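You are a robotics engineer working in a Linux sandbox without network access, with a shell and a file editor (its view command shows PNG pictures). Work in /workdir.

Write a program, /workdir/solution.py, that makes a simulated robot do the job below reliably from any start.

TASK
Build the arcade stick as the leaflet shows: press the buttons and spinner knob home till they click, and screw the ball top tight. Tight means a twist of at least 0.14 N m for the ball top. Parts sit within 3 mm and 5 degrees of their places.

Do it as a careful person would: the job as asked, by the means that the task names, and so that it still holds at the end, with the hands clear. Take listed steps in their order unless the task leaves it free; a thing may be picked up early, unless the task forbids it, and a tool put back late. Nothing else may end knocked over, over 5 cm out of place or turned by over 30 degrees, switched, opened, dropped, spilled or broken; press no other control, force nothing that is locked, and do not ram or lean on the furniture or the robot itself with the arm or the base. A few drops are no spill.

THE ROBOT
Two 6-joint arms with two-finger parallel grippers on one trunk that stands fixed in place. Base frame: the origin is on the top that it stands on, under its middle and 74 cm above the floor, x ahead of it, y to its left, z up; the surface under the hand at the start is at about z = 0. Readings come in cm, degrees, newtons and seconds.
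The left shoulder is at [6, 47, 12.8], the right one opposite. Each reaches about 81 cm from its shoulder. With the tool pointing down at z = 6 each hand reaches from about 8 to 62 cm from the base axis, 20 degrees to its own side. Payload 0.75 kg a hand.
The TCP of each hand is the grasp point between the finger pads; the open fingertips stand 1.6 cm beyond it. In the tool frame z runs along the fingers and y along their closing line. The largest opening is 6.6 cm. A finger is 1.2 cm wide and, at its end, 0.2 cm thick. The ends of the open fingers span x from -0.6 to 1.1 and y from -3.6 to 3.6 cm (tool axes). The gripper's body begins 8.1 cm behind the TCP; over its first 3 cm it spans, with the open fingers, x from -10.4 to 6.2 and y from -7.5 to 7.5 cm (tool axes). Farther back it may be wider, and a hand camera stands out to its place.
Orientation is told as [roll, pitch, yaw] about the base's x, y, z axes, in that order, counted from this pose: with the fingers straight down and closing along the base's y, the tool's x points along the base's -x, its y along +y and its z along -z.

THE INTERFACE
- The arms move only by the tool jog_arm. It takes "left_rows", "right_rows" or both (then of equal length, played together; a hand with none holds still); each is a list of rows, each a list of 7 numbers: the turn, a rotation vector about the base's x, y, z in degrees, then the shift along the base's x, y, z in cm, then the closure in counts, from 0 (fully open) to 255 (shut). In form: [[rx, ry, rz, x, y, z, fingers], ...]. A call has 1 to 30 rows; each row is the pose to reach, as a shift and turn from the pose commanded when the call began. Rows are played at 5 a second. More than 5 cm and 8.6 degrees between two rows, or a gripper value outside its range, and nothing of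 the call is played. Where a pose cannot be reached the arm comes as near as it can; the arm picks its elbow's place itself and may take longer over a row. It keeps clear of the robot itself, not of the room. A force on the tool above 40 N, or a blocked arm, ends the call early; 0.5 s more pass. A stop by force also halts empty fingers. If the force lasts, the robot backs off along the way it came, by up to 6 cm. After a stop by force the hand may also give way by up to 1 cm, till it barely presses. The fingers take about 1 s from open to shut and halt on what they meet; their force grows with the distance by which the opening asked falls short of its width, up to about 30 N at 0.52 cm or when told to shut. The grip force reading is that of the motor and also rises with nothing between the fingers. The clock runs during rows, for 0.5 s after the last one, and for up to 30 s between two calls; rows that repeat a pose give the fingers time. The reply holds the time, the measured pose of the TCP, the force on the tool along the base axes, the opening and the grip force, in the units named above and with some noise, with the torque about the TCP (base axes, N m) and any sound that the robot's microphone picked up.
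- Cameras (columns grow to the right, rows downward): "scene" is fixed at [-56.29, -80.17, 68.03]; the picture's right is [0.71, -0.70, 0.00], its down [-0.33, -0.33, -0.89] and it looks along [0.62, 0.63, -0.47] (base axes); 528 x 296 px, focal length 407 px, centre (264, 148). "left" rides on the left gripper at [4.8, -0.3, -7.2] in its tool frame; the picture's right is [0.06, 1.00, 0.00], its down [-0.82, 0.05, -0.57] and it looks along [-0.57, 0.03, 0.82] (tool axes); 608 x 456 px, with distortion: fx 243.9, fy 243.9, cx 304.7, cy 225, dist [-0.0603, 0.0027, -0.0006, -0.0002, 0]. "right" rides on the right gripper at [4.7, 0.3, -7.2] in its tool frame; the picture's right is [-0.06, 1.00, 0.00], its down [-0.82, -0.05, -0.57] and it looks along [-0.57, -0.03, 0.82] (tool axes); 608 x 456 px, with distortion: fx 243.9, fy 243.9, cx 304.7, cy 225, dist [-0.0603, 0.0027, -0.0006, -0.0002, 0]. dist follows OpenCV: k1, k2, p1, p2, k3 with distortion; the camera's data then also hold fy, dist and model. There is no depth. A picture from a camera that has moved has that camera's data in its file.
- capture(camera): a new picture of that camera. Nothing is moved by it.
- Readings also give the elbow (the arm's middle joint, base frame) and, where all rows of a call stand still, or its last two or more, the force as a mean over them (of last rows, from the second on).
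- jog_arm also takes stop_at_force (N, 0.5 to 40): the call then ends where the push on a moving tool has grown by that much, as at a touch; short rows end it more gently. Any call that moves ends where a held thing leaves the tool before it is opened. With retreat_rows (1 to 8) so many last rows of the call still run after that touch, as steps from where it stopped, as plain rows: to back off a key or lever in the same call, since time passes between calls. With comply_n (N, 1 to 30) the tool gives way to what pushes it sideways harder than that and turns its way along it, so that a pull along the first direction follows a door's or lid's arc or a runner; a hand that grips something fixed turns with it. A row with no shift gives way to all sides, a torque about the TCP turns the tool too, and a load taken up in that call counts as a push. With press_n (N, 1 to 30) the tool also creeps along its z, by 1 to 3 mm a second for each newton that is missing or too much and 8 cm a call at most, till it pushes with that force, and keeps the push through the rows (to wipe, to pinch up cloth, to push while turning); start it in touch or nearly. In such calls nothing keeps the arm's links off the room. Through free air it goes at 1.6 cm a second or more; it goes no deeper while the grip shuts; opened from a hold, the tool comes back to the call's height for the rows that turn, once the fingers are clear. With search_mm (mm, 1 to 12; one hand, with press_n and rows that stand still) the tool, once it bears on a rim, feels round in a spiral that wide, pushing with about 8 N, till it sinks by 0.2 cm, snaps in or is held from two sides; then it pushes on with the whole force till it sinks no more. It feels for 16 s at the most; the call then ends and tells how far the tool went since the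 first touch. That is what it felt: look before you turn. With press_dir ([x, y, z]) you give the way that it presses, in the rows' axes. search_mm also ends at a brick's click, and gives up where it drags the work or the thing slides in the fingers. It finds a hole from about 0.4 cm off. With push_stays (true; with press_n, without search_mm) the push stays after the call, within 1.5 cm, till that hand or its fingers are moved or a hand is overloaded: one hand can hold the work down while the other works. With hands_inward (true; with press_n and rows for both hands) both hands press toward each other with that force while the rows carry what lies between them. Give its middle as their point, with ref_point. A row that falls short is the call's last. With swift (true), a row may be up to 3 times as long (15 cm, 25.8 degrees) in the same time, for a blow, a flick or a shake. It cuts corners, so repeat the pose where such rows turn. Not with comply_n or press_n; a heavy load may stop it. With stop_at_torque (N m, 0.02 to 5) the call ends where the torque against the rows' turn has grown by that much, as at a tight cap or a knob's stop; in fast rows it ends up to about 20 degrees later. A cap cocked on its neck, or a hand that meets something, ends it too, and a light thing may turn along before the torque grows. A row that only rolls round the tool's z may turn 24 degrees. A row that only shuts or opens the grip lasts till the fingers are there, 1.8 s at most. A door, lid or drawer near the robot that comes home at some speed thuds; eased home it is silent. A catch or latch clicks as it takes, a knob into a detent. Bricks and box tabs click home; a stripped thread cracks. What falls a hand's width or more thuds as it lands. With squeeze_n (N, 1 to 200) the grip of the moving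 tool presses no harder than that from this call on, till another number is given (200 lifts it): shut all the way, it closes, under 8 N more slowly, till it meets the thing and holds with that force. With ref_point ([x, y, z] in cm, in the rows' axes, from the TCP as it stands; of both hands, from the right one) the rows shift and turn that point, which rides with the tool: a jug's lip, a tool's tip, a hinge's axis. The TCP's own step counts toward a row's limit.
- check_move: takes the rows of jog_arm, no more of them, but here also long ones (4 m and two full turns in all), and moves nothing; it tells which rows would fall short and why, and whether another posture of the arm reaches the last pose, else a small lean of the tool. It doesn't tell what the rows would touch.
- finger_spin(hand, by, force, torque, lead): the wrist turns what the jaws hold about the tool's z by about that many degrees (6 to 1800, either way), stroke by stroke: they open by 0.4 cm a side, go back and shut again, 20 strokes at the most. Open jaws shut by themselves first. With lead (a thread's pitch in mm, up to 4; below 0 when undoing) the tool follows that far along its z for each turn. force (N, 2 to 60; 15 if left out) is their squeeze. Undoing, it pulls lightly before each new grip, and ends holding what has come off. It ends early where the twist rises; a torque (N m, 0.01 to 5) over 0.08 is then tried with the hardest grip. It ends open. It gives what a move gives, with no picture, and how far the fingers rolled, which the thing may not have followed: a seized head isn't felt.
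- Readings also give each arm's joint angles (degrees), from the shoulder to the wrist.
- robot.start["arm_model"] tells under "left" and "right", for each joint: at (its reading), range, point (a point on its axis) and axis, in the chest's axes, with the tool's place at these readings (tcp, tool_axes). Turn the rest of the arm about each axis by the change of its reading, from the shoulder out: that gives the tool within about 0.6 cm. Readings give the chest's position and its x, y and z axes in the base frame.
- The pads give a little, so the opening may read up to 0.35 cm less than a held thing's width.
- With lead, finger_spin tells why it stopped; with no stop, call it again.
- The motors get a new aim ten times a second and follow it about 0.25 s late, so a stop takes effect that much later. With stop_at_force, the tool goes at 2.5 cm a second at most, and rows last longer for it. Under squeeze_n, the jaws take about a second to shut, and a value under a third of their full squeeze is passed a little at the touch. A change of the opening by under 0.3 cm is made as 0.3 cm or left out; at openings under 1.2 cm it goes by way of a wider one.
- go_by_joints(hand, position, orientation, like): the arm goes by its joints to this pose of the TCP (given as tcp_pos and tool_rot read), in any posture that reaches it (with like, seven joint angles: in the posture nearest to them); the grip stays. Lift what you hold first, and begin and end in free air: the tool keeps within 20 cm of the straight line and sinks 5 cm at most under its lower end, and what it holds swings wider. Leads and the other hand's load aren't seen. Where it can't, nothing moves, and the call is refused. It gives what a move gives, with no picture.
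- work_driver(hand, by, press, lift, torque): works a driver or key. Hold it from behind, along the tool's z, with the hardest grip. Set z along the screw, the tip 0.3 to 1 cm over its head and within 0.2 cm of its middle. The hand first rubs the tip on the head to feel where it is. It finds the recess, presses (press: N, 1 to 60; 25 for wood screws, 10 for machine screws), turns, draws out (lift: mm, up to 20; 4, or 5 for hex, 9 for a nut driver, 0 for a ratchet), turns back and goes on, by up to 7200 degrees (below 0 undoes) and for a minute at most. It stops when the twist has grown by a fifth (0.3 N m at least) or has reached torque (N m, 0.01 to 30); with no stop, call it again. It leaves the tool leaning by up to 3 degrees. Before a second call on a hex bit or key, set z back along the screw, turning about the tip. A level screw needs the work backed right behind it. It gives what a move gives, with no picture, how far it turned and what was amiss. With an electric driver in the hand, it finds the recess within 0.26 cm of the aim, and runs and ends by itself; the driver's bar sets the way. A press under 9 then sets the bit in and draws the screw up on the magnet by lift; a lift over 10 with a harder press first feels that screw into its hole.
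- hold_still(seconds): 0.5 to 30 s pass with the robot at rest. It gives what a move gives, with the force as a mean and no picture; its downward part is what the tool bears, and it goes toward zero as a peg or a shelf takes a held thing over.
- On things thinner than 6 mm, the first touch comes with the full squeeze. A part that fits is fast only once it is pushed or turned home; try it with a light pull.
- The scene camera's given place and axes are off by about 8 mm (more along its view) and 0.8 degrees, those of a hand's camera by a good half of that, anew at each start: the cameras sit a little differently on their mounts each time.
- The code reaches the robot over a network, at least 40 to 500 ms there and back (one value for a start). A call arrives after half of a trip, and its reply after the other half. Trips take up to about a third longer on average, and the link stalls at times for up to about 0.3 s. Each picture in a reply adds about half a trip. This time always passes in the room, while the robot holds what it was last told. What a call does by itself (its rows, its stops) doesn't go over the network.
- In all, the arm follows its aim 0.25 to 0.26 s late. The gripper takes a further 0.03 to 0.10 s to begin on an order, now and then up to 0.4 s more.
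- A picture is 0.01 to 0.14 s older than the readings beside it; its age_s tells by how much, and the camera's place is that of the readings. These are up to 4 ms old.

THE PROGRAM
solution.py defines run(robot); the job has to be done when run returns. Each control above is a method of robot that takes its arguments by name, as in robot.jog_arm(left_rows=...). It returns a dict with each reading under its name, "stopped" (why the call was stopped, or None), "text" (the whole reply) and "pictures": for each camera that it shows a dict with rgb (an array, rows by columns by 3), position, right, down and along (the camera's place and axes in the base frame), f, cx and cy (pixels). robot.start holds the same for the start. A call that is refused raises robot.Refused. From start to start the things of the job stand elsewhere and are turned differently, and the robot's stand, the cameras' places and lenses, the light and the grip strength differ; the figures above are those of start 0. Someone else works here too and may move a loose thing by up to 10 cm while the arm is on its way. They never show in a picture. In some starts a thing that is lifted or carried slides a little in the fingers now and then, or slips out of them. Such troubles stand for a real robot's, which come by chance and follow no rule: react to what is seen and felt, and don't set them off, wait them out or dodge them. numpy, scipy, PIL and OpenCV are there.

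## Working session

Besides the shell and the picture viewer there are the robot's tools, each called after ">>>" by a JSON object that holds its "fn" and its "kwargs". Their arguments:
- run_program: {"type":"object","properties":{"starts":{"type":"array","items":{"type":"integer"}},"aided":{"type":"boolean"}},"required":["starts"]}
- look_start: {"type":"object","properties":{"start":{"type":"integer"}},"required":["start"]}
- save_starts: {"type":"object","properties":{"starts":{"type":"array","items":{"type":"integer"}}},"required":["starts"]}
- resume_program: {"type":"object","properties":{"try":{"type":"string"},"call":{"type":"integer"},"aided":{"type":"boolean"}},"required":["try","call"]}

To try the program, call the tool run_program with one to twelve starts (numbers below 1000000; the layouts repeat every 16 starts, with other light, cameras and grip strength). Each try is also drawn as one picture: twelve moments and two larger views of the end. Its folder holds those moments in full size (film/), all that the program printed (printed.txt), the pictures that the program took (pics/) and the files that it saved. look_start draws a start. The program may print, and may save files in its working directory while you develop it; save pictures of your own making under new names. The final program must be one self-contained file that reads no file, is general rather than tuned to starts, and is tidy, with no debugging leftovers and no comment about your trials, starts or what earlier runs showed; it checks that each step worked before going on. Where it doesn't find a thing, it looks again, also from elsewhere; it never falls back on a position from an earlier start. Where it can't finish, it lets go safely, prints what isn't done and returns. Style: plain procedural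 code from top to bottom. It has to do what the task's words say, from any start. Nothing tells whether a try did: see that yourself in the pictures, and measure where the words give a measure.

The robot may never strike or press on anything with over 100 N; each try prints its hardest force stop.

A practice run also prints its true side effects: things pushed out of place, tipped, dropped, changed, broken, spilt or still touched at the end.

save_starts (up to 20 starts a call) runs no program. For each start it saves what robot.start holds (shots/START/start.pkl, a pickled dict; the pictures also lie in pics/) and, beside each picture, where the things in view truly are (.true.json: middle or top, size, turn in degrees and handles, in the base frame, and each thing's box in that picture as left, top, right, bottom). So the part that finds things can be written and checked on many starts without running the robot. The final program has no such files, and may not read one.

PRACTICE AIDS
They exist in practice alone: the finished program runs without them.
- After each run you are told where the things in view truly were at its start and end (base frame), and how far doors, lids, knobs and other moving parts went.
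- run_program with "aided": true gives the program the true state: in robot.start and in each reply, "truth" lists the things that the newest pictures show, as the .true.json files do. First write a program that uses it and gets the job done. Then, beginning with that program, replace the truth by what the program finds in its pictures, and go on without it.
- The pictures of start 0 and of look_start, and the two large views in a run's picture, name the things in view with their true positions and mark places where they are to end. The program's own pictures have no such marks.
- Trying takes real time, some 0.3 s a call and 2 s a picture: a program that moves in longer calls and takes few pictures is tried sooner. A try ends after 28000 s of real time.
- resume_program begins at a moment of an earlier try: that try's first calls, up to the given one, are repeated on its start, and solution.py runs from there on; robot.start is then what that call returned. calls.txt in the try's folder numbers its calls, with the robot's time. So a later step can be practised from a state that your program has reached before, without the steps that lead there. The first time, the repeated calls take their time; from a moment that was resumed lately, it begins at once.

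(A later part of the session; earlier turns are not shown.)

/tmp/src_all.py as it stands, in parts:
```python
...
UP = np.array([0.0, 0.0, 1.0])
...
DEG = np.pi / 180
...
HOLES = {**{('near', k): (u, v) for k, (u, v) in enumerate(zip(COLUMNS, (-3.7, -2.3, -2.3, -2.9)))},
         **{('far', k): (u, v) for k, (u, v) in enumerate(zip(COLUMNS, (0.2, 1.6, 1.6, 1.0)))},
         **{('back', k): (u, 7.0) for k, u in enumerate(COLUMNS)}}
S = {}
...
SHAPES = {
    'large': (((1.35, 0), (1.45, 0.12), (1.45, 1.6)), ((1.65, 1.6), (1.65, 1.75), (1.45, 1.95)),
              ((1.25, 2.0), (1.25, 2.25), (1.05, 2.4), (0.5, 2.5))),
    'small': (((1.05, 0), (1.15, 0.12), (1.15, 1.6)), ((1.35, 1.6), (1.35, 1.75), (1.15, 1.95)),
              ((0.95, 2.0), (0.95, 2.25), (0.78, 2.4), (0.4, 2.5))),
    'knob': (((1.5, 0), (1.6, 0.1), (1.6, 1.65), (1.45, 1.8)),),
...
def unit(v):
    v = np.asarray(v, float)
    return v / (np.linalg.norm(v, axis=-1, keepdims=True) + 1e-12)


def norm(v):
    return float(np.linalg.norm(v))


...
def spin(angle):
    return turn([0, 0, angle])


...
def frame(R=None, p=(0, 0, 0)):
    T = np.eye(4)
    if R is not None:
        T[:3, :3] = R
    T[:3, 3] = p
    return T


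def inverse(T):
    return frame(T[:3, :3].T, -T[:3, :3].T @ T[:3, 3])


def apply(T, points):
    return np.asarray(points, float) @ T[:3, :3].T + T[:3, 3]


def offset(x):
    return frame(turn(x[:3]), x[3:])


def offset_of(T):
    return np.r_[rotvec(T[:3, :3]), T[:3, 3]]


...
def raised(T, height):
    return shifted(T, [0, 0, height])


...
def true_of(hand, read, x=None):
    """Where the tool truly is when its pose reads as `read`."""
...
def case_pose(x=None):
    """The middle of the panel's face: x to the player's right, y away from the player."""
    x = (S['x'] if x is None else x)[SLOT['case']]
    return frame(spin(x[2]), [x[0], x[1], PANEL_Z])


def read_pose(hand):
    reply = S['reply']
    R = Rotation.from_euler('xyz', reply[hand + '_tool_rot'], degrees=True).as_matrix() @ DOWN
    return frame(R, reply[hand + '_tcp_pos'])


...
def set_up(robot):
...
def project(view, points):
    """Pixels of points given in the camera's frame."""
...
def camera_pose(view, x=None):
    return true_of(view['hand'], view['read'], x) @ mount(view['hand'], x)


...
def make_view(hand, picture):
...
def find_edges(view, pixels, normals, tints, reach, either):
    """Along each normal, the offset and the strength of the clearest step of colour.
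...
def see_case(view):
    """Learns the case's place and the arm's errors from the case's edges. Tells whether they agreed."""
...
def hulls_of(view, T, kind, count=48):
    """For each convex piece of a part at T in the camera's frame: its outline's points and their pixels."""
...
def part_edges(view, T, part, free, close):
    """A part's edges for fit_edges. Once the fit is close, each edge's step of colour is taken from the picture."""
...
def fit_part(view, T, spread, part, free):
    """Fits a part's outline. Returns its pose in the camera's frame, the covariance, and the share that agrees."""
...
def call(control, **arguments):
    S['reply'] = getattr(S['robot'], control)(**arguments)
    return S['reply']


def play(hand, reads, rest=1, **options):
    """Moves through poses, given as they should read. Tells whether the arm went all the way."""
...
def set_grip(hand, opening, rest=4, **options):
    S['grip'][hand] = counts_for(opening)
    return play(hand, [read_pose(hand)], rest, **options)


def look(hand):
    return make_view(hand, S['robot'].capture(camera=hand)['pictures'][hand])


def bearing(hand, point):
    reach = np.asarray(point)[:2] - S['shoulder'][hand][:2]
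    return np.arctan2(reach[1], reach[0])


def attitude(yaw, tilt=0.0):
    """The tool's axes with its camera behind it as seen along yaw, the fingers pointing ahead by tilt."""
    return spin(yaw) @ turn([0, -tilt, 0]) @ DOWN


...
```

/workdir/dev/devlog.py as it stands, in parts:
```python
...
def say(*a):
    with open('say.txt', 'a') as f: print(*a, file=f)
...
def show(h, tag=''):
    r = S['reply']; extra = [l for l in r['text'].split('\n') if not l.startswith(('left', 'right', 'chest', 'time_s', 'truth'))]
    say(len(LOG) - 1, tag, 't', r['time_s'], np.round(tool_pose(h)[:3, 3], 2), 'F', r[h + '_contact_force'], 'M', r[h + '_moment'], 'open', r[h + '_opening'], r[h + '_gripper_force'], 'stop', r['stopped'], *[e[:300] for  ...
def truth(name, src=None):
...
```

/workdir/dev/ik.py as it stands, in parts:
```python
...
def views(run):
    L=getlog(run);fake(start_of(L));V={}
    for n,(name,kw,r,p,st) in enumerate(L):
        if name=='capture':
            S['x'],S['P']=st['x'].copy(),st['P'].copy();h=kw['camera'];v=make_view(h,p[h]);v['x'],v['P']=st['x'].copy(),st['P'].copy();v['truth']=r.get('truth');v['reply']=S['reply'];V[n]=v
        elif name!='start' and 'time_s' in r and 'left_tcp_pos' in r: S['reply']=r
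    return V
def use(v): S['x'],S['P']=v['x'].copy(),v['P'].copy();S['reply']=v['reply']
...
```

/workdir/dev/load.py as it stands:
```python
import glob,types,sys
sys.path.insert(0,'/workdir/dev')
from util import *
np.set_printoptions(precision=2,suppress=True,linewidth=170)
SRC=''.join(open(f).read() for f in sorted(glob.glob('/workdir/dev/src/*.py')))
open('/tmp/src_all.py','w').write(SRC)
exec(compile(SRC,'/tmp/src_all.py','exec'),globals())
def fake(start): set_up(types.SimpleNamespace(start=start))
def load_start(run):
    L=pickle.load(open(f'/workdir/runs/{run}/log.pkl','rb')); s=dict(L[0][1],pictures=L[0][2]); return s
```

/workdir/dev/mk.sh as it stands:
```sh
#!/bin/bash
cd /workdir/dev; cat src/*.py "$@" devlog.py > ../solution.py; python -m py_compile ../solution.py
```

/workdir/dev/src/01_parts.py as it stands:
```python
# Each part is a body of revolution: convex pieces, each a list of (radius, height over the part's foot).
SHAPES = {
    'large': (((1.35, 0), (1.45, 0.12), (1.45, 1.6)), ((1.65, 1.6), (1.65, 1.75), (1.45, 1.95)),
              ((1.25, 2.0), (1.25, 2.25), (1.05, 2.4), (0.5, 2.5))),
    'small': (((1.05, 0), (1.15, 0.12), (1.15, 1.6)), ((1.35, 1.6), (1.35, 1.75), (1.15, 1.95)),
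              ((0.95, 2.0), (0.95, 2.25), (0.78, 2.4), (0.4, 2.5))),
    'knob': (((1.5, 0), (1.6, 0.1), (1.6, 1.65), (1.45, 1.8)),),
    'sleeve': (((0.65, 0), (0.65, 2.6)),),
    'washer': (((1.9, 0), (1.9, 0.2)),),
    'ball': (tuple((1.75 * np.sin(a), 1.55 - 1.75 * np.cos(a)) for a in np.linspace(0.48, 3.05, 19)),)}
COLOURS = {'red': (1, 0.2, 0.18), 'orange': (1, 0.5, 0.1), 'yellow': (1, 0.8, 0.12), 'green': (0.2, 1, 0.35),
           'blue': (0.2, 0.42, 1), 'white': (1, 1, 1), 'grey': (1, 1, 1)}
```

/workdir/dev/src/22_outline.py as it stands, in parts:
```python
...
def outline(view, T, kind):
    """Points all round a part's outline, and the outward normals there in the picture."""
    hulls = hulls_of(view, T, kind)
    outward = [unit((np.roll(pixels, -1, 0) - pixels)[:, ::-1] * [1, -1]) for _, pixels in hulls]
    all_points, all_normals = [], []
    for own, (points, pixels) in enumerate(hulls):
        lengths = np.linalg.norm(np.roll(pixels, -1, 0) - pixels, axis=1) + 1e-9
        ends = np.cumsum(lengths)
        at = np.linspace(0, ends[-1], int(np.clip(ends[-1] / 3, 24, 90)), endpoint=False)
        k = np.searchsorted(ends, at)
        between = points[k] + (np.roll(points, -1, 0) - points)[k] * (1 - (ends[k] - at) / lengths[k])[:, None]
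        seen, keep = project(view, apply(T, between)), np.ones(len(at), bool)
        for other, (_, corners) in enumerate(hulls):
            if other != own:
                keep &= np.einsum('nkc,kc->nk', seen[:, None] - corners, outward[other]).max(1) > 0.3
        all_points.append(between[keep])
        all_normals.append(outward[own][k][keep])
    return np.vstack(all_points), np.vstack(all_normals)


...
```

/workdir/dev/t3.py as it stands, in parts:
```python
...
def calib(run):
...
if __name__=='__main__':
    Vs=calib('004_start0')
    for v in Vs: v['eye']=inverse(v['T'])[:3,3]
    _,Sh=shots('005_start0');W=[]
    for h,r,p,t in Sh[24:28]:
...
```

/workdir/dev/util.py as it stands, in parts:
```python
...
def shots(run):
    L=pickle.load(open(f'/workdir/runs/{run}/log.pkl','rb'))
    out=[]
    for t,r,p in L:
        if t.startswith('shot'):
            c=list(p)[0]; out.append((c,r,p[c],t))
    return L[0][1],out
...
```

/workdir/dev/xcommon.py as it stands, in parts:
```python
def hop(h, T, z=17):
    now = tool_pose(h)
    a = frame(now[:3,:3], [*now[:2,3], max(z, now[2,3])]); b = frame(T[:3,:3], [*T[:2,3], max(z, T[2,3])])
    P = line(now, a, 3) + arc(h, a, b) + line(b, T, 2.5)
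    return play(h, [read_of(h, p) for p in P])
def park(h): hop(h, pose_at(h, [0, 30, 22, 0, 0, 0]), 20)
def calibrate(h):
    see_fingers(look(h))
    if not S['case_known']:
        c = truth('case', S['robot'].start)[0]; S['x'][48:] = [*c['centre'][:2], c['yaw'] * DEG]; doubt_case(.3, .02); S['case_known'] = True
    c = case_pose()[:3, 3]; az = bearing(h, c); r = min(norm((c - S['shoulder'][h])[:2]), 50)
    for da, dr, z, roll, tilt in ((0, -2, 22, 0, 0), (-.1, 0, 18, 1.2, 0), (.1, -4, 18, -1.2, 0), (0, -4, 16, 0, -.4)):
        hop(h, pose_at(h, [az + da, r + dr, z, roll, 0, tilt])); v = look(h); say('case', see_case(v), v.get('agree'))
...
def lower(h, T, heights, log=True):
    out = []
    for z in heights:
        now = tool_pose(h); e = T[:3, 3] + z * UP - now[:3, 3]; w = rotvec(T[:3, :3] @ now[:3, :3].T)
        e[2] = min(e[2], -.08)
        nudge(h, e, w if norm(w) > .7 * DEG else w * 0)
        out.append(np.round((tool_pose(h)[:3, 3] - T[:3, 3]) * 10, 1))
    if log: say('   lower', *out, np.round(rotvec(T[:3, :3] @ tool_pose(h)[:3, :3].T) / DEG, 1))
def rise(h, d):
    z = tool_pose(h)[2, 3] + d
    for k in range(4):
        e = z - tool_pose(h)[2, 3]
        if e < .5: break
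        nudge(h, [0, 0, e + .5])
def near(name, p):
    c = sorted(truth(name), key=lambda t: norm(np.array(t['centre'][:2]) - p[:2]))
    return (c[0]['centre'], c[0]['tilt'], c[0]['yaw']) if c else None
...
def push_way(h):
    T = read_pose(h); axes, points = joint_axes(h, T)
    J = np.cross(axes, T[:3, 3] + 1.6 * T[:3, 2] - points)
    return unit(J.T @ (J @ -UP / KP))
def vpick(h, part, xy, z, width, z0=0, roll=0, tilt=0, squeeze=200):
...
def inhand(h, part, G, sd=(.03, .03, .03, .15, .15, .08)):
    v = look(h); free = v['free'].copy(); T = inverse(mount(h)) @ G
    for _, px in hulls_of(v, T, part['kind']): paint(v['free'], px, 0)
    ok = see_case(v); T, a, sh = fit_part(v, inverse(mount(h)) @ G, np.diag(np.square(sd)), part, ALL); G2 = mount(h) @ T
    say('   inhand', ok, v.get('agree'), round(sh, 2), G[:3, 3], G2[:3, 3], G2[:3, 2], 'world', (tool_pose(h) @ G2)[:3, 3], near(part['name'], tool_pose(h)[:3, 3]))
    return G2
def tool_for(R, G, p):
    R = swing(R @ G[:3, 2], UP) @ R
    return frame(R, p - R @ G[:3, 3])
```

```bash
cd /workdir; cut -c1-420 runs/010_start0/say.txt
```

```text
case True (315, 309)
case True (366, 358)
case True (333, 327)
case True (280, 272)
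seen [ 26.22 -18.98  -0.07] 0.8307692307692308 [ 25.9 -18.9]
   lower [-1.1  0.3 18. ] [0.  0.  7.4] [ 0.1 -0.1  3.4] [0.3 0.1 0.5] [-0.1 -0.1 -0.4]
18 gripped t 32.4 [ 26.34 -18.84   2.82] F [0.9, 1.1, 7.5] M [-0.05, 0.12, 0.02] open 3.15 30.1 stop None
   inhand True (132, 132) 0.82 [ 0.19 -0.01  2.82] [0.37 0.   2.7 ] [ 0. -0. -1.] world [27.34 -7.97  9.46] ([27.2, -7.7, 10.6], 2, 177.0)
   lower [ 0.6 -0.2 15.8] [ 0.3 -0.7 10.7] [-0.5 -0.1  0.2]
   inhand True (125, 115) 0.83 [ 0.19 -0.01  2.82] [ 0.38 -0.    2.68] [ 0.  0. -1.] world [27.11 -8.37  6.58] ([27.0, -8.1, 7.7], 1, 177.0)
   lower [ 0.1 -0.5  5.9] [ 0.  -0.2  2.7] [-0.5 -0.1  2. ] [-0.2 -0.  -0.1]
   inhand True (116, 106) 0.73 [ 0.19 -0.01  2.82] [ 0.36 -0.    2.74] [ 0.01  0.   -1.  ] world [27.05 -8.3   5.65] ([26.9, -8.1, 6.8], 1, 178.0)
[27.1  -8.33  5.5 ] [27.28 -7.99  8.18]
32 down t 45.7 [27.25 -8.02  8.34] F [-0.4, -1.8, 4.2] M [-0.1, 0.09, -0.02] open 3.15 29.9 stop None
33 down t 46.6 [27.25 -8.06  8.29] F [-1.6, -3.9, 11.4] M [-0.13, 0.06, -0.01] open 3.15 30.0 stop None
34 down t 47.4 [27.22 -8.09  8.23] F [-3.2, -7.2, 13.5] M [-0.18, 0.08, -0.02] open 3.15 29.7 stop None
35 down t 48.3 [27.18 -8.17  8.12] F [-3.5, -7.8, 16.6] M [-0.25, 0.11, -0.04] open 3.15 30.0 stop None
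36 down t 49.1 [27.19 -8.16  8.1 ] F [-4.6, -9.0, 18.2] M [-0.19, 0.1, -0.03] open 3.15 29.6 stop None
37 down t 50.0 [27.2  -8.15  8.08] F [-4.9, -10.5, 19.0] M [-0.22, 0.13, -0.04] open 3.15 30.0 stop None
([26.9, -8.2, 6.6], 8, 178.0)
39 open t 52.1 [27.25 -7.92  7.15] F [-0.4, 0.7, 0.6] M [-0.04, 0.04, 0.01] open 3.88 0.1 stop None
([26.8, -8.4, 6.4], 18, 177.0)
([26.8, -8.4, 6.4], 18, 177.0)
   lower [-0.5  2.6 12.3] [-0.3  0.9  9. ] [ 0.1 -0.7  4.4] [-0.4  0.  -0.3]
47 above t 61.4 [27.3  -8.05  9.69] F [2.0, 3.1, 0.4] M [-0.06, 0.03, 0.02] open 0.0 23.6 stop None
48 press5 t 63.4 [27.27 -8.16  9.32] F [1.1, 3.4, 5.7] M [-0.12, -0.02, 0.02] open 0.0 23.8 stop None
49 press10 t 65.5 [27.27 -8.2   9.31] F [2.7, 6.0, 11.1] M [0.02, -0.01, 0.02] open 0.0 23.0 stop None
50 press15 t 67.5 [27.27 -8.23  9.3 ] F [2.0, 6.6, 15.7] M [0.0, -0.06, 0.01] open 0.0 23.5 stop None
51 press20 t 69.6 [27.29 -8.27  9.25] F [1.0, 7.0, 22.1] M [0.06, -0.06, 0.02] open 0.0 22.9 stop None
52 press25 t 71.7 [27.2  -9.06  7.86] F [1.1, 5.2, 23.2] M [0.01, -0.02, -0.02] open 0.0 23.8 stop None
53 press30 t 73.7 [27.2  -9.11  7.86] F [-0.4, 6.7, 35.0] M [-0.11, 0.08, -0.01] open 0.0 23.0 stop None
55 up t 78.1 [ 26.99 -11.25  12.37] F [0.6, 0.0, -2.4] M [0.07, -0.02, -0.04] open 0.0 23.2 stop None
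([26.9, -8.2, 5.1], 0, 165.0)
seen [ 36.1  -19.23   0.01] 0.782608695652174 [ 35.9 -19.2]
   lower [-0.1  0.1 19.1] [ 0.  -1.   8.1] [ 0.8 -0.2  3.2] [ 0.1  0.5 -0.9] [-0.2  0.1  0.2]
67 gripped t 95.3 [ 36.18 -19.14   2.63] F [1.0, 0.4, 4.7] M [-0.03, 0.09, 0.0] open 3.15 29.7 stop None
   inhand True (164, 158) 0.75 [ 0.19 -0.    2.63] [ 0.28 -0.    2.55] [-0.  0. -1.] world [31.39 -7.97  9.71] ([31.3, -7.8, 10.8], 2, -150.0)
   lower [ 1.1 -0.2 15.4] [-0.1 -0.  10.2] [-0.   0.2 -0.2]
   inhand True (126, 115) 0.85 [ 0.19 -0.    2.63] [ 0.28 -0.    2.54] [ 0.  0. -1.] world [30.99 -8.32  6.54] ([30.8, -8.1, 7.7], 1, -150.0)
   lower [-0.2  0.2  6.3] [-0.5  0.1  3.5] [-1.  -0.8 -0.2] [ 0.  -0.1 -0.1]
   inhand True (96, 86) 0.87 [ 0.19 -0.    2.63] [ 0.24 -0.01  2.53] [ 0.02  0.01 -1.  ] world [30.9  -8.37  5.48] ([30.8, -8.2, 6.5], 0, -150.0)
[30.98 -8.31  5.5 ] [31.14 -8.07  8.04]
81 stop6 t 109.8 [31.09 -8.18  7.11] F [0.2, -0.7, -1.8] M [0.09, -0.03, -0.02] open 3.15 30.0 stop stopped in row 3 (right hand): the force on the tool changed by as much as was asked; the commanded pose now lies on the row's line, as far along as the tool got stopped in row 3 (right hand): the force on the tool changed by as much as was asked; the commanded pose now lies on the row's line, as far along as the tool 
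([30.8, -8.2, 5.7], 0, -150.0)
83 open t 111.9 [30.94 -8.07  7.12] F [0.5, 1.9, 1.9] M [0.0, -0.06, -0.01] open 3.88 0.0 stop None
([30.8, -8.2, 5.1], 0, -151.0)
([30.8, -8.2, 5.1], 0, -151.0)
   lower [ 1.   2.6 21.9] [-0.6 -0.2  9.3] [-0.3  0.3  7.2] [-0.7  0.3  0. ]
91 above t 121.4 [31.17 -7.95  8.67] F [1.7, 2.2, 0.5] M [-0.05, 0.06, -0.01] open 0.0 23.8 stop None
92 press5 t 123.5 [31.   -8.22  7.9 ] F [2.4, 4.5, 7.6] M [-0.11, 0.05, 0.0] open 0.0 23.6 stop None
93 press10 t 125.5 [30.99 -8.24  7.91] F [0.4, 3.4, 10.7] M [-0.13, 0.06, -0.02] open 0.0 23.3 stop None
94 press15 t 127.6 [30.99 -8.27  7.91] F [1.6, 4.7, 15.9] M [-0.16, 0.08, 0.0] open 0.0 23.7 stop None
95 press20 t 129.7 [30.98 -8.29  7.92] F [1.0, 4.9, 23.9] M [-0.16, 0.07, -0.02] open 0.0 23.3 stop None
96 press25 t 131.7 [30.96 -8.34  7.92] F [0.9, 4.2, 29.7] M [-0.24, 0.07, 0.01] open 0.0 23.0 stop None
97 press30 t 133.8 [30.96 -8.35  7.92] F [-0.3, 3.4, 37.0] M [-0.26, 0.15, -0.01] open 0.0 23.3 stop None
99 up t 138.1 [ 30.63 -10.23  12.03] F [-0.6, 0.7, -2.0] M [0.07, 0.0, 0.0] open 0.0 24.1 stop None
([30.8, -8.3, 5.1], 0, -148.0)
seen [ 23.43 -32.11  -0.16] 0.9032258064516129 [ 23.1 -32. ]
   lower [-0.9  1.1 17.8] [-1.3  0.7  8.6] [ 0.6 -0.6  3.5] [ 0.7 -0.9 -0.4] [-0.1  0.1 -0.1]
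108 gripped t 150.0 [ 23.58 -32.1    2.69] F [1.4, 0.4, 5.7] M [-0.04, 0.18, -0.03] open 3.15 30.2 stop None
   inhand True (176, 175) 0.87 [ 0.2  -0.    2.69] [0.3  0.   2.66] [-0. -0. -1.] world [28.   -0.61  8.66] ([27.9, -0.4, 9.8], 1, 51.0)
   lower [ 1.6 -1.6 10. ] [-0.5 -0.6  9.5] [ 0.  -0.2 -0.2]
   inhand True (137, 135) 0.75 [ 0.2  -0.    2.69] [0.3  0.   2.65] [-0.   -0.01 -1.  ] world [27.59 -0.99  6.46] ([27.5, -0.7, 7.6], 0, 51.0)
   lower [-2.9 -1.1  7.9] [-1.6 -0.3  2.1] [-0.3  0.3  2. ] [ 0.1 -0.5 -0.3]
   inhand True (133, 129) 0.84 [ 0.2  -0.    2.69] [0.3  0.01 2.62] [-0.   -0.01 -1.  ] world [27.85 -0.81  5.75] ([27.8, -0.6, 6.8], 0, 51.0)
[27.64 -0.92  5.5 ] [28.   -0.55  8.15]
121 search t 173.7 [27.71 -0.78  7.13] F [-0.1, 1.5, 3.9] M [-0.17, 0.0, 0.0] open 3.15 30.0 stop stopped in row 4 (right hand): it sank and bears again, or is held from two sides; the commanded pose is now the measured one the right tool went since the first touch: [-0.4, -0.32, -1.24] stopped in row 4 (right hand): it sank and bears again, or is held from two sides; the commanded pose is now the measured one
([27.5, -0.8, 5.6], 1, 52.0)
123 open t 175.8 [27.5  -0.62  7.13] F [-0.4, 2.4, 2.7] M [-0.14, 0.05, 0.01] open 3.95 0.0 stop None
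([27.5, -0.8, 5.1], 0, 53.0)
([27.5, -0.8, 5.1], 0, 53.0)
   lower [-1.1 -0.2 25.7] [ 1.7  2.3 17.2] [ 0.7 -0.5  2.3] [-0.   0.1 -0.3]
131 above t 185.3 [27.88 -0.6   8.18] F [-1.0, -0.8, 1.2] M [0.02, -0.03, 0.02] open 0.0 21.4 stop None
132 press5 t 187.4 [27.84 -0.71  7.9 ] F [-0.6, -1.7, 3.9] M [0.09, -0.04, 0.0] open 0.0 20.6 stop None
133 press10 t 189.5 [27.84 -0.71  7.9 ] F [0.3, 2.0, 10.7] M [-0.17, 0.06, -0.02] open 0.0 20.4 stop None
134 press15 t 191.6 [27.83 -0.73  7.91] F [-0.3, 2.5, 16.2] M [-0.22, 0.06, -0.03] open 0.0 20.6 stop None
135 press20 t 193.6 [27.82 -0.75  7.92] F [-0.3, 1.6, 20.8] M [-0.27, 0.05, -0.05] open 0.0 20.7 stop None
136 press25 t 195.7 [27.83 -0.76  7.93] F [0.0, 1.1, 28.0] M [-0.34, 0.1, -0.01] open 0.0 20.9 stop None
137 press30 t 197.8 [27.83 -0.78  7.94] F [-0.8, 0.7, 34.2] M [-0.4, 0.09, 0.01] open 0.0 20.1 stop None
139 up t 202.1 [27.77 -2.19 11.49] F [0.1, 1.2, -2.0] M [0.08, -0.02, 0.01] open 0.0 20.6 stop None
([27.5, -0.9, 5.1], 0, 55.0)
```

```bash
cd /workdir/dev; sed -i "s/'stop', r\['stopped'\], \*\[e\[:300\] for e in extra\])/*[e[:170] for e in extra])/" devlog.py; cat > x8.py <<'E'
def put(h, part, G, local, depth, search=3):
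    spot = lambda: apply(case_pose(), local)
    R = attitude(bearing(h, spot()))
    hop(h, raised(tool_for(R, G, spot()), 2.8)); G1 = inhand(h, part, G)
    lower(h, tool_for(R, G1, spot()), (1.6, 1)); G1 = inhand(h, part, G); T = tool_for(R, G1, spot())
    lower(h, T, (.6, .35, .25)); inhand(h, part, G); say(spot(), T[:3, 3])
    if search: play(h, [read_pose(h)], 3, press_n=4, search_mm=search); show(h, 'search')
    else:
        for d in depth: lower(h, T, (-d,)); show(h, 'down')
    look(h); say(near(part['name'], spot()))
    return R, spot()
def press(h, part, R, p, top):
    rise(h, 2.5); set_grip(h, 0, 6); look(h); say(near(part['name'], p))
    T = frame(R, [*p[:2], top + 1.6]) @ frame(None, [-.4, 0, 0])
    lower(h, T, (1.8, .8, .3)); show(h, 'above')
    for f in (5, 10, 15, 20, 25, 30):
        play(h, [read_pose(h)], 6, press_n=f, press_dir=list(unit(push_way(h) - .5 * UP))); show(h, 'press%d' % f)
    rise(h, 4); look(h); say(near(part['name'], p))
def run(robot):
    set_up(robot)
    park('left'); h = 'right'; calibrate(h)
    for xy, col, place in (((25.9, -18.9), 'blue', ('near', 1)),):
        part = dict(kind='large', colour=col, name='large')
        G = vpick(h, part, xy, 2.9, 4.8); R, p = put(h, part, G, [*HOLES[place], 0], 1)
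        set_grip(h, 3.9); press(h, part, R, p, 6.4); S['fitted'][place] = part
    park(h); h = 'left'; calibrate(h)
    part = dict(kind='small', colour='white', name='small'); place = ('back', 0)
    G = vpick(h, part, (10.9, 29.5), 2.9, 4.2); R, p = put(h, part, G, [*HOLES[place], 0], 1)
    set_grip(h, 3.3); press(h, part, R, p, 6.4); S['fitted'][place] = part
    part = dict(kind='knob', colour='grey', name='knob')
    G = vpick(h, part, (51.2, 43.3), 2.2, 4.8); R, p = put(h, part, G, [-10.5, 6.6, 1.5], 1)
    set_grip(h, 3.9); press(h, part, R, p, 7.8)
    part = dict(kind='sleeve', colour='red', name='sleeve')
    G = vpick(h, part, (27, 23), 2.8, 3); R, p = put(h, part, G, [-9.8, -1.2, 3.6], 1)
    set_grip(h, 2.2); rise(h, 4); look(h); say(near('sleeve', p))
    part = dict(kind='washer', colour='red', name='washer')
    G = vpick(h, part, (36.9, 33.2), 1.1, 5.4, z0=2); R, p = put(h, part, G, [-9.8, -1.2, 3.6], (.7, 1.4, 2.2, 2.8), 0)
    set_grip(h, 4.6); rise(h, 5); look(h); say(near('washer', p))
    part = dict(kind='ball', colour='red', name='ball')
    look(h); hop(h, frame(attitude(bearing(h, (26.3, 28.3))), [26.3, 28.3, 12])); look(h)
    G = vpick(h, part, (26.3, 28.3), 2.3, 5); R, p = put(h, part, G, [-9.8, -1.2, 3.6], 1)
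    for k in range(3):
        call('finger_spin', hand=h, by=720, force=15, torque=.2, lead=1.0); show(h, 'spin'); look(h); say(near('ball', p))
E
./mk.sh xcommon.py x8.py
```

```text
(no output)
```

>>> {"fn": "run_program", "kwargs": {"starts": [0], "aided": true}}

```text
start 0: the program ran to its end; ended at 457 s after 223 calls; force stops 0; side effects: none; picture: runs/011_start0/film.png
truly, at the start (base frame, cm): arcade stick case middle [29.8, 2.0, 4.6], turned -90.0 degrees; shaft sleeve middle [27.0, 23.0, 1.3], turned 143.0 degrees; dust washer middle [36.9, 33.2, 2.1], turned -113.0 degrees; large arcade button middle [35.9, -19.2, 1.2], turned -164.0 degrees; large arcade button middle [12.8, -3.4, 1.2], turned 25.0 degrees; large arcade button middle [52.4, -26.3, 1.2], turned 15.0 degrees; large arcade button middle [25.9, -18.9, 1.2], turned 171.0 degrees; large arcade button middle [4.1, -30.6, 1.2], turned -28.0 degrees; large arcade button middle [43.6, 7.7, 1.2], turned 101.0 degrees; large arcade button middle [23.1, -32.0, 1.2], turned 27.0 degrees; large arcade button middle [38.1, -33.2, 1.2], turned 86.0 degrees; small arcade button middle [10.9, 29.5, 1.2], turned -159.0 degrees; small arcade button middle [26.7, 35.3, 1.2], turned -54.0 degrees; small arcade button middle [47.1, 31.3, 1.2], turned -7.0 degrees; small arcade button middle [12.0, 11.3, 1.2], turned -17.0 degrees; spinner knob middle [51.2, 43.3, 0.9], turned 29.0 degrees
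truly, at the end (base frame, cm): arcade stick case middle [29.8, 2.0, 4.6], turned -90.0 degrees; shaft sleeve middle [28.6, 11.8, 6.9], turned 132.0 degrees; dust washer middle [28.6, 11.8, 5.7], turned -146.0 degrees; large arcade button middle [35.9, -19.2, 1.2], turned -164.0 degrees; large arcade button middle [12.8, -3.4, 1.2], turned 25.0 degrees; large arcade button middle [52.4, -26.3, 1.2], turned 15.0 degrees; large arcade button middle [27.5, -0.8, 5.2], turned -178.0 degrees; large arcade button middle [4.1, -30.6, 1.2], turned -28.0 degrees; large arcade button middle [23.1, -32.0, 1.2], turned 27.0 degrees; large arcade button middle [38.1, -33.2, 1.2], turned 86.0 degrees; small arcade button middle [36.8, 2.8, 5.2], turned -137.0 degrees; small arcade button middle [26.7, 35.3, 1.2], turned -54.0 degrees; small arcade button middle [12.0, 11.3, 1.2], turned -17.0 degrees; spinner knob middle [36.4, 12.4, 6.8], turned -17.0 degrees; ball top middle [28.6, 11.8, 9.9], turned 62.0 degrees; peg board middle [36.6, 33.3, 1.2], turned -113.0 degrees
```

```bash
cd /workdir; grep -v '^case\|lower' runs/011_start0/say.txt | cut -c1-420
```

```text
seen [ 26.26 -18.97  -0.08] 0.828125 [ 25.9 -18.9]
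18 gripped t 32.4 [ 26.41 -18.79   2.81] F [0.3, 0.2, 10.3] M [-0.06, 0.17, 0.03] open 3.15 30.1
   inhand True (193, 191) 0.66 [ 0.2  -0.01  2.81] [0.37 0.   2.83] [ 0.01 -0.   -1.  ] world [27.87 -0.64  9.18] ([27.8, -0.5, 10.4], 1, -179.0)
   inhand True (154, 151) 0.7 [ 0.2  -0.01  2.81] [0.37 0.   2.85] [ 0.01  0.   -1.  ] world [27.74 -0.97  6.38] ([27.6, -0.8, 7.7], 0, -179.0)
   inhand True (143, 139) 0.7 [ 0.2  -0.01  2.81] [ 0.36 -0.01  2.85] [ 0.01  0.01 -1.  ] world [27.58 -0.93  5.67] ([27.5, -0.7, 6.9], 0, -179.0)
[27.64 -0.91  5.5 ] [27.82 -0.55  8.34]
32 search t 53.6 [27.74 -0.68  7.11] F [0.8, 1.1, 3.2] M [-0.11, 0.1, 0.02] open 3.15 29.8 the right tool went since the first touch: [-0.04, -0.11, -1.18] stopped in row 4 (right hand): it sank and bears again, or is held from two sides; the commanded pose is now the measured one
([27.5, -0.8, 5.6], 5, -178.0)
([27.5, -0.8, 5.3], 0, -178.0)
41 above t 64.1 [27.77 -0.64  8.49] F [3.1, 4.7, 0.7] M [-0.12, 0.01, 0.0] open 0.0 23.8
42 press5 t 66.2 [27.75 -0.69  8.02] F [2.9, 4.1, 5.6] M [-0.14, 0.01, 0.0] open 0.0 24.1
43 press10 t 68.2 [27.74 -0.68  8.01] F [1.6, 2.6, 11.2] M [-0.21, 0.02, 0.04] open 0.0 22.9
44 press15 t 70.3 [27.73 -0.72  8.  ] F [0.9, 2.5, 14.4] M [-0.18, 0.04, -0.01] open 0.0 23.9
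45 press20 t 72.4 [27.73 -0.77  7.96] F [-0.8, -0.8, 21.5] M [-0.29, 0.02, -0.02] open 0.0 23.7 heard: snap
46 press25 t 74.4 [27.73 -0.79  7.96] F [-1.4, -0.7, 28.6] M [-0.31, 0.13, 0.02] open 0.0 23.8
47 press30 t 76.5 [27.74 -0.79  7.97] F [-1.0, -2.7, 32.8] M [-0.36, 0.12, 0.01] open 0.0 23.3
([27.5, -0.8, 5.2], 0, -178.0)
seen [10.85 29.47 -0.02] 0.7446808510638298 [10.9 29.5]
68 gripped t 116.3 [10.85 29.3   2.82] F [-1.1, 2.1, 7.4] M [-0.03, 0.04, 0.0] open 2.55 30.2
   inhand True (97, 97) 0.64 [0.21 0.01 2.82] [0.24 0.   2.75] [-0.01 -0.   -1.  ] world [37.    2.54  7.51] ([37.0, 2.4, 8.7], 0, -139.0)
   inhand True (69, 67) 0.59 [0.21 0.01 2.82] [0.21 0.   2.83] [-0.   -0.01 -1.  ] world [36.78  2.82  6.16] ([36.7, 2.7, 7.4], 1, -140.0)
   inhand True (63, 63) 0.57 [0.21 0.01 2.82] [ 0.21 -0.01  2.8 ] [-0. -0. -1.] world [36.83  2.95  5.89] ([36.8, 2.8, 7.1], 0, -140.0)
[36.87  2.88  5.5 ] [37.    2.72  8.33]
81 search t 135.9 [36.98  2.68  7.12] F [1.5, -1.4, 3.3] M [0.14, 0.0, 0.04] open 2.55 30.0 the left tool went since the first touch: [0.01, 0.0, -1.14] stopped in row 4 (left hand): it sank and bears again, or is held from two sides; the commanded pose is now the measured one
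([36.8, 2.8, 5.6], 5, -139.0)
([36.8, 2.8, 5.3], 0, -136.0)
89 above t 145.8 [37.24  2.42  8.99] F [0.3, -0.7, 0.5] M [0.05, 0.05, 0.03] open 0.0 23.5
90 press5 t 147.8 [37.16  2.59  8.02] F [-1.4, 2.0, 2.8] M [-0.08, -0.01, 0.01] open 0.0 23.4
91 press10 t 149.9 [37.17  2.56  8.01] F [-1.2, 0.7, 8.7] M [-0.01, 0.05, 0.03] open 0.0 23.5
92 press15 t 151.9 [37.16  2.58  8.01] F [0.8, -1.3, 16.3] M [0.15, 0.13, 0.01] open 0.0 23.9
93 press20 t 154.0 [37.13  2.59  7.93] F [-0.8, -0.4, 21.3] M [0.24, 0.14, -0.01] open 0.0 24.0 heard: snap
94 press25 t 156.1 [37.12  2.61  7.93] F [-1.9, 2.0, 27.6] M [0.28, 0.21, -0.02] open 0.0 23.4
95 press30 t 158.1 [37.12  2.61  7.93] F [-2.7, 1.9, 32.7] M [0.34, 0.21, 0.01] open 0.0 24.1
([36.8, 2.8, 5.2], 0, -137.0)
seen [50.9  43.47 -0.05] 0.6349206349206349 [51.2 43.3]
106 gripped t 175.2 [51.1  43.45  2.15] F [-0.6, 0.2, 7.1] M [0.1, 0.13, 0.03] open 3.08 30.0
   inhand True (125, 125) 0.79 [0.21 0.01 2.15] [ 0.21 -0.    2.21] [-0.01 -0.   -1.  ] world [37.02 12.55 11.38] ([37.0, 12.4, 12.2], 3, -15.0)
   inhand True (47, 47) 0.59 [0.21 0.01 2.15] [ 0.27 -0.06  2.16] [ 0.   -0.03 -1.  ] world [36.37 12.55  7.99] ([36.5, 12.4, 8.8], 1, -15.0)
   inhand True (41, 41) 0.8 [0.21 0.01 2.15] [0.22 0.01 2.15] [ 0. -0. -1.] world [36.39 12.58  7.09] ([36.5, 12.4, 7.9], 1, -15.0)
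[36.41 12.57  7.  ] [36.68 12.44  9.15]
120 search t 198.6 [36.76 12.2   8.73] F [0.5, 0.3, 6.3] M [0.14, 0.15, 0.01] open 3.04 29.4 the left tool went since the first touch: [0.01, -0.06, -0.36] stopped in row 4 (left hand): it sank and bears again, or is held from two sides; the commanded pose is now the measured one
([36.5, 12.3, 7.5], 15, -11.0)
([36.4, 12.4, 6.9], 0, -17.0)
129 above t 210.6 [36.71 12.25 10.03] F [2.7, -1.3, 0.7] M [0.07, 0.07, 0.02] open 0.0 21.1
130 press5 t 212.6 [36.59 12.41  9.36] F [1.6, -1.6, 5.6] M [0.09, 0.08, 0.01] open 0.0 21.2
131 press10 t 214.7 [36.58 12.42  9.35] F [2.3, -2.1, 11.7] M [0.14, 0.11, 0.01] open 0.0 20.8
132 press15 t 216.8 [36.53 12.48  9.24] F [0.3, -0.8, 16.3] M [0.14, 0.13, 0.01] open 0.0 21.5
133 press20 t 218.8 [36.5  12.51  9.21] F [-1.6, 0.1, 22.3] M [0.17, 0.15, 0.0] open 0.0 21.3 heard: snap
134 press25 t 220.9 [36.49 12.5   9.22] F [-1.6, 1.5, 26.6] M [0.24, 0.19, 0.01] open 0.0 20.9
135 press30 t 223.0 [36.47 12.52  9.22] F [-3.0, 2.2, 33.2] M [0.32, 0.24, -0.02] open 0.0 21.2
([36.4, 12.4, 6.8], 0, -17.0)
seen [26.93 23.05 -0.06] 0.9375 [27. 23.]
146 gripped t 238.3 [27.03 22.86  2.79] F [1.3, 0.2, 5.5] M [0.08, 0.09, 0.03] open 1.22 30.2
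   inhand True (204, 204) 0.98 [ 0.2  -0.    2.79] [ 0.19 -0.    2.85] [ 0.04 -0.   -1.  ] world [29.17 11.37 12.63] ([29.1, 11.3, 14.0], 1, 135.0)
   inhand True (196, 196) 0.94 [ 0.2  -0.    2.79] [0.21 0.   2.84] [ 0.04 -0.01 -1.  ] world [28.53 11.86 10.19] ([28.5, 11.7, 11.5], 3, 134.0)
   inhand True (185, 185) 0.9 [ 0.2  -0.    2.79] [0.22 0.   2.84] [ 0.04 -0.01 -1.  ] world [28.52 11.87  9.33] ([28.6, 11.7, 10.6], 3, 134.0)
[28.61 11.82  9.1 ] [28.81 11.56 11.93]
159 search t 254.7 [28.79 11.64  9.84] F [-1.1, 1.4, 0.1] M [-0.01, -0.05, 0.03] open 1.22 30.6 the left tool went since the first touch: [0.02, 0.1, -1.05] stopped in row 4 (left hand): it sank and bears again, or is held from two sides; the commanded pose is now the measured one
([28.6, 11.8, 8.3], 4, 134.0)
([28.6, 11.8, 6.9], 0, 132.0)
seen [36.87 33.24  1.71] 1.0 [36.9 33.2]
171 gripped t 270.8 [37.01 33.17  3.01] F [1.1, 0.6, 5.7] M [0.03, 0.1, -0.01] open 3.65 29.7
   inhand True (219, 219) 1.0 [0.2  0.   1.01] [ 0.26 -0.01  1.16] [-0.01 -0.01 -1.  ] world [29.11 11.79 12.64] ([29.1, 11.7, 12.9], 2, -145.0)
   inhand True (206, 206) 0.98 [0.2  0.   1.01] [ 0.27 -0.01  1.14] [-0.02 -0.01 -1.  ] world [28.65 11.82 10.1 ] ([28.6, 11.8, 10.3], 1, -146.0)
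   inhand True (199, 199) 0.98 [0.2  0.   1.01] [ 0.26 -0.02  1.14] [-0.02 -0.01 -1.  ] world [28.57 11.83  9.29] ([28.6, 11.8, 9.5], 1, -146.0)
[28.6  11.82  9.1 ] [28.75 11.63 10.24]
184 down t 284.1 [28.73 11.6   9.61] F [0.8, -0.6, 1.5] M [0.04, 0.04, 0.0] open 3.65 29.9
185 down t 285.1 [28.7  11.62  8.8 ] F [0.9, -0.9, 1.0] M [0.08, 0.08, 0.01] open 3.65 30.0
186 down t 286.2 [28.69 11.66  8.01] F [-0.7, 0.8, 0.5] M [0.11, 0.02, 0.02] open 3.65 29.7
187 down t 287.0 [28.75 11.58  7.47] F [0.9, -0.5, 1.8] M [0.09, 0.01, 0.02] open 3.65 30.0
([28.6, 11.7, 6.5], 1, -146.0)
([28.6, 11.8, 5.7], 0, -146.0)
seen [26.38 28.27 -0.39] 0.9565217391304348 [26.3 28.3]
203 gripped t 306.2 [26.39 28.05  2.15] F [0.1, 0.6, 3.2] M [-0.06, -0.02, 0.01] open 3.27 29.7
   inhand True (225, 225) 0.83 [ 0.21 -0.    2.15] [ 0.37 -0.    2.16] [ 0.01  0.   -1.  ] world [28.96 11.56 12.52] ([28.9, 11.5, 14.2], 1, 74.0)
   inhand True (210, 210) 0.82 [ 0.21 -0.    2.15] [0.37 0.   2.15] [ 0.01  0.   -1.  ] world [28.65 11.86 10.03] ([28.6, 11.8, 11.6], 1, 74.0)
   inhand True (205, 205) 0.81 [ 0.21 -0.    2.15] [0.37 0.   2.16] [ 0.01  0.   -1.  ] world [28.54 11.74  9.36] ([28.5, 11.7, 10.9], 1, 74.0)
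[28.6  11.82  9.1 ] [28.8  11.49 11.25]
216 search t 336.1 [28.84 11.6  10.77] F [1.2, -2.3, 4.8] M [0.08, 0.14, 0.0] open 3.27 30.0 the left tool went since the first touch: [0.04, 0.02, -0.01]
([28.6, 11.8, 10.3], 0, 75.0)
218 spin t 389.4 [28.55 11.88  9.82] F [1.3, -1.3, 0.8] M [0.06, -0.02, -0.01] open 5.09 0.0 fingers rolled: 720.0 strokes: 6
([28.6, 11.8, 10.1], 0, 79.0)
220 spin t 443.2 [28.45 11.96  9.25] F [0.3, 0.6, -0.7] M [-0.06, -0.03, -0.01] open 4.64 0.0 fingers rolled: 720.0 strokes: 6
([28.6, 11.8, 9.9], 0, 82.0)
222 spin t 456.9 [28.5  11.97  9.28] F [-0.2, 0.3, 0.7] M [-0.01, -0.01, -0.03] open 4.52 0.0 fingers rolled: 8.0 strokes: 2 stopped: the twist at the wrist rose to the torque asked for
([28.6, 11.8, 9.9], 0, 62.0)
```

```bash
cd /workdir/dev; cat > prof.py <<'E'
from ik import *
import t3
from scipy.optimize import least_squares
ALL=np.full((456,608),255,np.uint8)
obs={k:[] for k in SHAPES}
def edges(v,T,part,free):
    p,n,t,e=part_edges(v,T,part,free,True);px=project(v,apply(T,p));s,st=find_edges(v,px,n,t,2,e);ok=st>5
    return (px+s[:,None]*n)[ok]
def add(v,part,W,sd,free):
    C=inverse(camera_pose(v));T0=C@W;T,_,sh=fit_part(v,T0,np.diag(np.square([.02,.02,.01,.3,.3,.2])),part,free)
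    if sh>.5: obs[part['kind']].append((v,T,T0,np.array(sd),edges(v,T,part,free)))
t3.calib('004_start0');S.update(t3.S);_,Sh=shots('005_start0')
for n,c,k,col in ((28,(38.1,-33.2),'large','red'),(29,(38.1,-33.2),'large','red'),(16,(26.7,35.3),'small','orange'),(17,(26.7,35.3),'small','orange'),(20,(51.2,43.3),'knob','grey'),(21,(51.2,43.3),'knob','grey'),(18,(26.3,28.3),'ball','red')):
    h,r,p,t=Sh[n];S['reply']=r;v=make_view(h,p);add(v,dict(kind=k,colour=col),frame(None,[*c,-.5]),[.005,.005,.01,.3,.3,.3],v['free'])
for run,cols in (('010_start0',['blue']*55+['red']*45+['green']*50),('011_start0',['blue']*55+['white']*45+['grey']*38+['red']*99)):
    V=views(run)
    for n,v in V.items():
        use(v);tp=true_of(v['hand'],v['read'])
        if not(1<v['opening']<3.7) or v['reply'][v['hand']+'_gripper_force']<20: continue
        c=[t for t in v['truth'] if norm(np.array(t['centre'])-tp[:3,3])<2.5 and 'case' not in t['name']]
        if not c or c[0]['tilt']>1 or c[0]['foot_top_z'][0]<5.55: continue
        c=c[0];k=[k for k in SHAPES if k in c['name']][0];see_case(v)
        cs=[t for t in v['truth'] if 'case' in t['name']][0];W=case_pose()@inverse(frame(spin(cs['yaw']*DEG),[*cs['centre'][:2],5.5]))@frame(None,[*c['centre'][:2],c['centre'][2]-c['size'][2]/2])
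        add(v,dict(kind=k,colour=cols[n]),W,[.012,.012,.01,.06,.06,.05],ALL)
def sdist(v,T,kind,px):
    d=[]
    for _,c in hulls_of(v,T,kind,72):
        o=unit((np.roll(c,-1,0)-c)[:,::-1]*[1,-1]);d.append(np.einsum('nkc,kc->nk',px[:,None]-c,o).max(1))
    return np.min(d,0)
for kind in ('large','small','knob','sleeve','washer'):
    O=obs[kind];base=SHAPES[kind];p0=np.concatenate([np.ravel(p) for p in base]).astype(float);sizes=[len(p) for p in base]
    if not O: continue
    def setp(p): a=p.reshape(-1,2);SHAPES[kind]=tuple(a[sum(sizes[:i]):sum(sizes[:i+1])] for i in range(len(sizes)))
    sdp=np.where(p0==0,.002,.08)
    def res(x):
        setp(x[:len(p0)]);out=[(x[:len(p0)]-p0)/sdp]
        for i,(v,T,T0,sd,px) in enumerate(O):
            Ti=T@offset(x[len(p0)+6*i:][:6]);d=sdist(v,Ti,kind,px);out+=[np.arctan(d/.6)*1.2,offset_of(inverse(T0)@Ti)/sd]
        return np.concatenate(out)
    r=least_squares(res,np.r_[p0,np.zeros(6*len(O))],diff_step=None,x_scale=.05,max_nfev=12);res(r.x)
    print(kind,len(O),[np.round(p,2).tolist() for p in SHAPES[kind]])
    for i,(v,T,T0,sd,px) in enumerate(O):
        Ti=T@offset(r.x[len(p0)+6*i:][:6]);print('   ',offset_of(inverse(T0)@T)[[0,1,3,4,5]],offset_of(inverse(T0)@Ti)[[0,1,3,4,5]],len(px),np.std(sdist(v,Ti,kind,px)).round(2))
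E
time python prof.py
```

```text
large 10 [[[1.42, -0.0], [1.46, 0.11], [1.4, 1.6]], [[1.67, 1.64], [1.58, 1.96], [1.45, 1.95]], [[1.25, 2.0], [1.25, 2.25], [1.06, 2.38], [0.5, 2.5]]]
    [-0.    0.    0.42  0.09  0.41] [ 0.   -0.    0.54  0.09  0.36] 84 0.48
    [-0.   -0.01  0.41  0.11  0.38] [ 0.   -0.    0.43  0.11  0.3 ] 66 0.71
    [ 0.   -0.   -0.04 -0.11  0.14] [ 0.    0.   -0.02 -0.07 -0.02] 88 0.39
    [ 0.   -0.01  0.01 -0.05  0.11] [ 0.   -0.    0.04 -0.01 -0.04] 83 0.42
    [ 0.01 -0.    0.03 -0.01  0.11] [ 0.    0.    0.05  0.03 -0.03] 82 0.42
    [-0.    0.01 -0.02 -0.09  0.16] [-0.01  0.01 -0.   -0.05  0.05] 82 0.5
    [-0.    0.01  0.01 -0.03  0.21] [-0.01  0.01  0.02  0.02  0.07] 82 0.52
    [ 0.01 -0.   -0.04 -0.02  0.17] [ 0.01 -0.   -0.02  0.03  0.  ] 87 0.38
    [-0.    0.    0.01 -0.02  0.09] [-0.01  0.    0.02  0.01 -0.03] 88 0.48
    [-0.   -0.   -0.02 -0.07  0.12] [-0.01 -0.   -0.   -0.03  0.01] 89 0.76
small 5 [[[1.12, -0.0], [1.18, 0.13], [1.09, 1.6]], [[1.37, 1.62], [1.37, 1.86], [1.15, 1.95]], [[0.95, 2.0], [0.98, 2.25], [0.78, 2.39], [0.4, 2.5]]]
    [ 0.01 -0.   -0.04  0.01  0.34] [ 0.   -0.   -0.01 -0.06  0.31] 59 0.51
    [-0.   -0.    0.03 -0.06  0.08] [-0.   -0.    0.09 -0.13 -0.27] 44 0.5
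    [ 0.01  0.   -0.07  0.06  0.14] [ 0.    0.   -0.02 -0.01 -0.03] 61 0.7
    [ 0.    0.01 -0.1   0.1   0.32] [-0.    0.   -0.01 -0.01  0.03] 60 0.29
    [ 0.    0.01 -0.08  0.1   0.31] [-0.    0.01  0.   -0.    0.02] 61 0.33
knob 3 [[[1.55, -0.0], [1.63, 0.12], [1.62, 1.62], [1.49, 1.8]]]
    [-0.   -0.01 -0.4   0.12  0.45] [-0.   -0.   -0.3   0.13  0.38] 73 0.38
    [-0.    0.   -0.15  0.29  0.16] [-0.   -0.   -0.22  0.23  0.32] 53 0.84
    [-0.    0.   -0.12  0.04  0.02] [-0.01  0.01 -0.08 -0.   -0.05] 75 0.81
sleeve 1 [[[0.65, 0.0], [0.64, 2.44]]]
    [-0.02 -0.02  0.08 -0.02 -0.31] [-0.   -0.01  0.01  0.07 -0.03] 48 0.3
washer 2 [[[1.89, -0.0], [1.86, 0.18]]]
    [ 0.   -0.01  0.03 -0.05 -0.11] [ 0.   -0.   -0.01 -0.    0.02] 88 0.3
    [ 0.01 -0.01 -0.01 -0.05 -0.16] [ 0.01 -0.01 -0.05 -0.   -0.03] 86 0.27
real	0m17.672s
user	0m19.269s
sys	0m0.679s
```

```bash
cd /workdir/dev; python - <<'E'
s=open('src/01_parts.py').read()
a=s.index("    'large'");b=s.index("    'ball'")
s=s[:a]+"""    'large': (((1.42, 0), (1.46, 0.1), (1.45, 1.6)), ((1.665, 1.62), (1.665, 1.72), (1.55, 1.96)),
              ((1.25, 2.0), (1.25, 2.25), (1.06, 2.38), (0.5, 2.5))),
    'small': (((1.12, 0), (1.17, 0.1), (1.15, 1.6)), ((1.365, 1.62), (1.365, 1.75), (1.25, 1.96)),
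              ((0.96, 2.0), (0.96, 2.25), (0.78, 2.39), (0.4, 2.5))),
    'knob': (((1.54, 0), (1.62, 0.1), (1.62, 1.62), (1.49, 1.8)),),
    'sleeve': (((0.64, 0), (0.64, 2.55)),),
    'washer': (((1.88, 0), (1.87, 0.19)),),
"""+s[b:]
open('src/01_parts.py','w').write(s)
E
cat > ../solution.py <<'E'
def run(robot):
    for tq in (.2, .25, .3, .4, .55, .75, 1.0):
        r = robot.finger_spin(hand='left', by=60, force=15, torque=tq, lead=1.0)
        t = [t for t in robot.capture(camera='left')['truth'] if 'ball' in t['name'] or 'case' in t['name']]
        print(tq, r['left_tcp_pos'], r['left_moment'], [l[:70] for l in r['text'].split('\n') if not l.startswith(('left', 'right', 'chest', 'time_s', 'truth'))], [(x['centre'][2], x['yaw']) for x in t])
E
```

```text
(no output)
```

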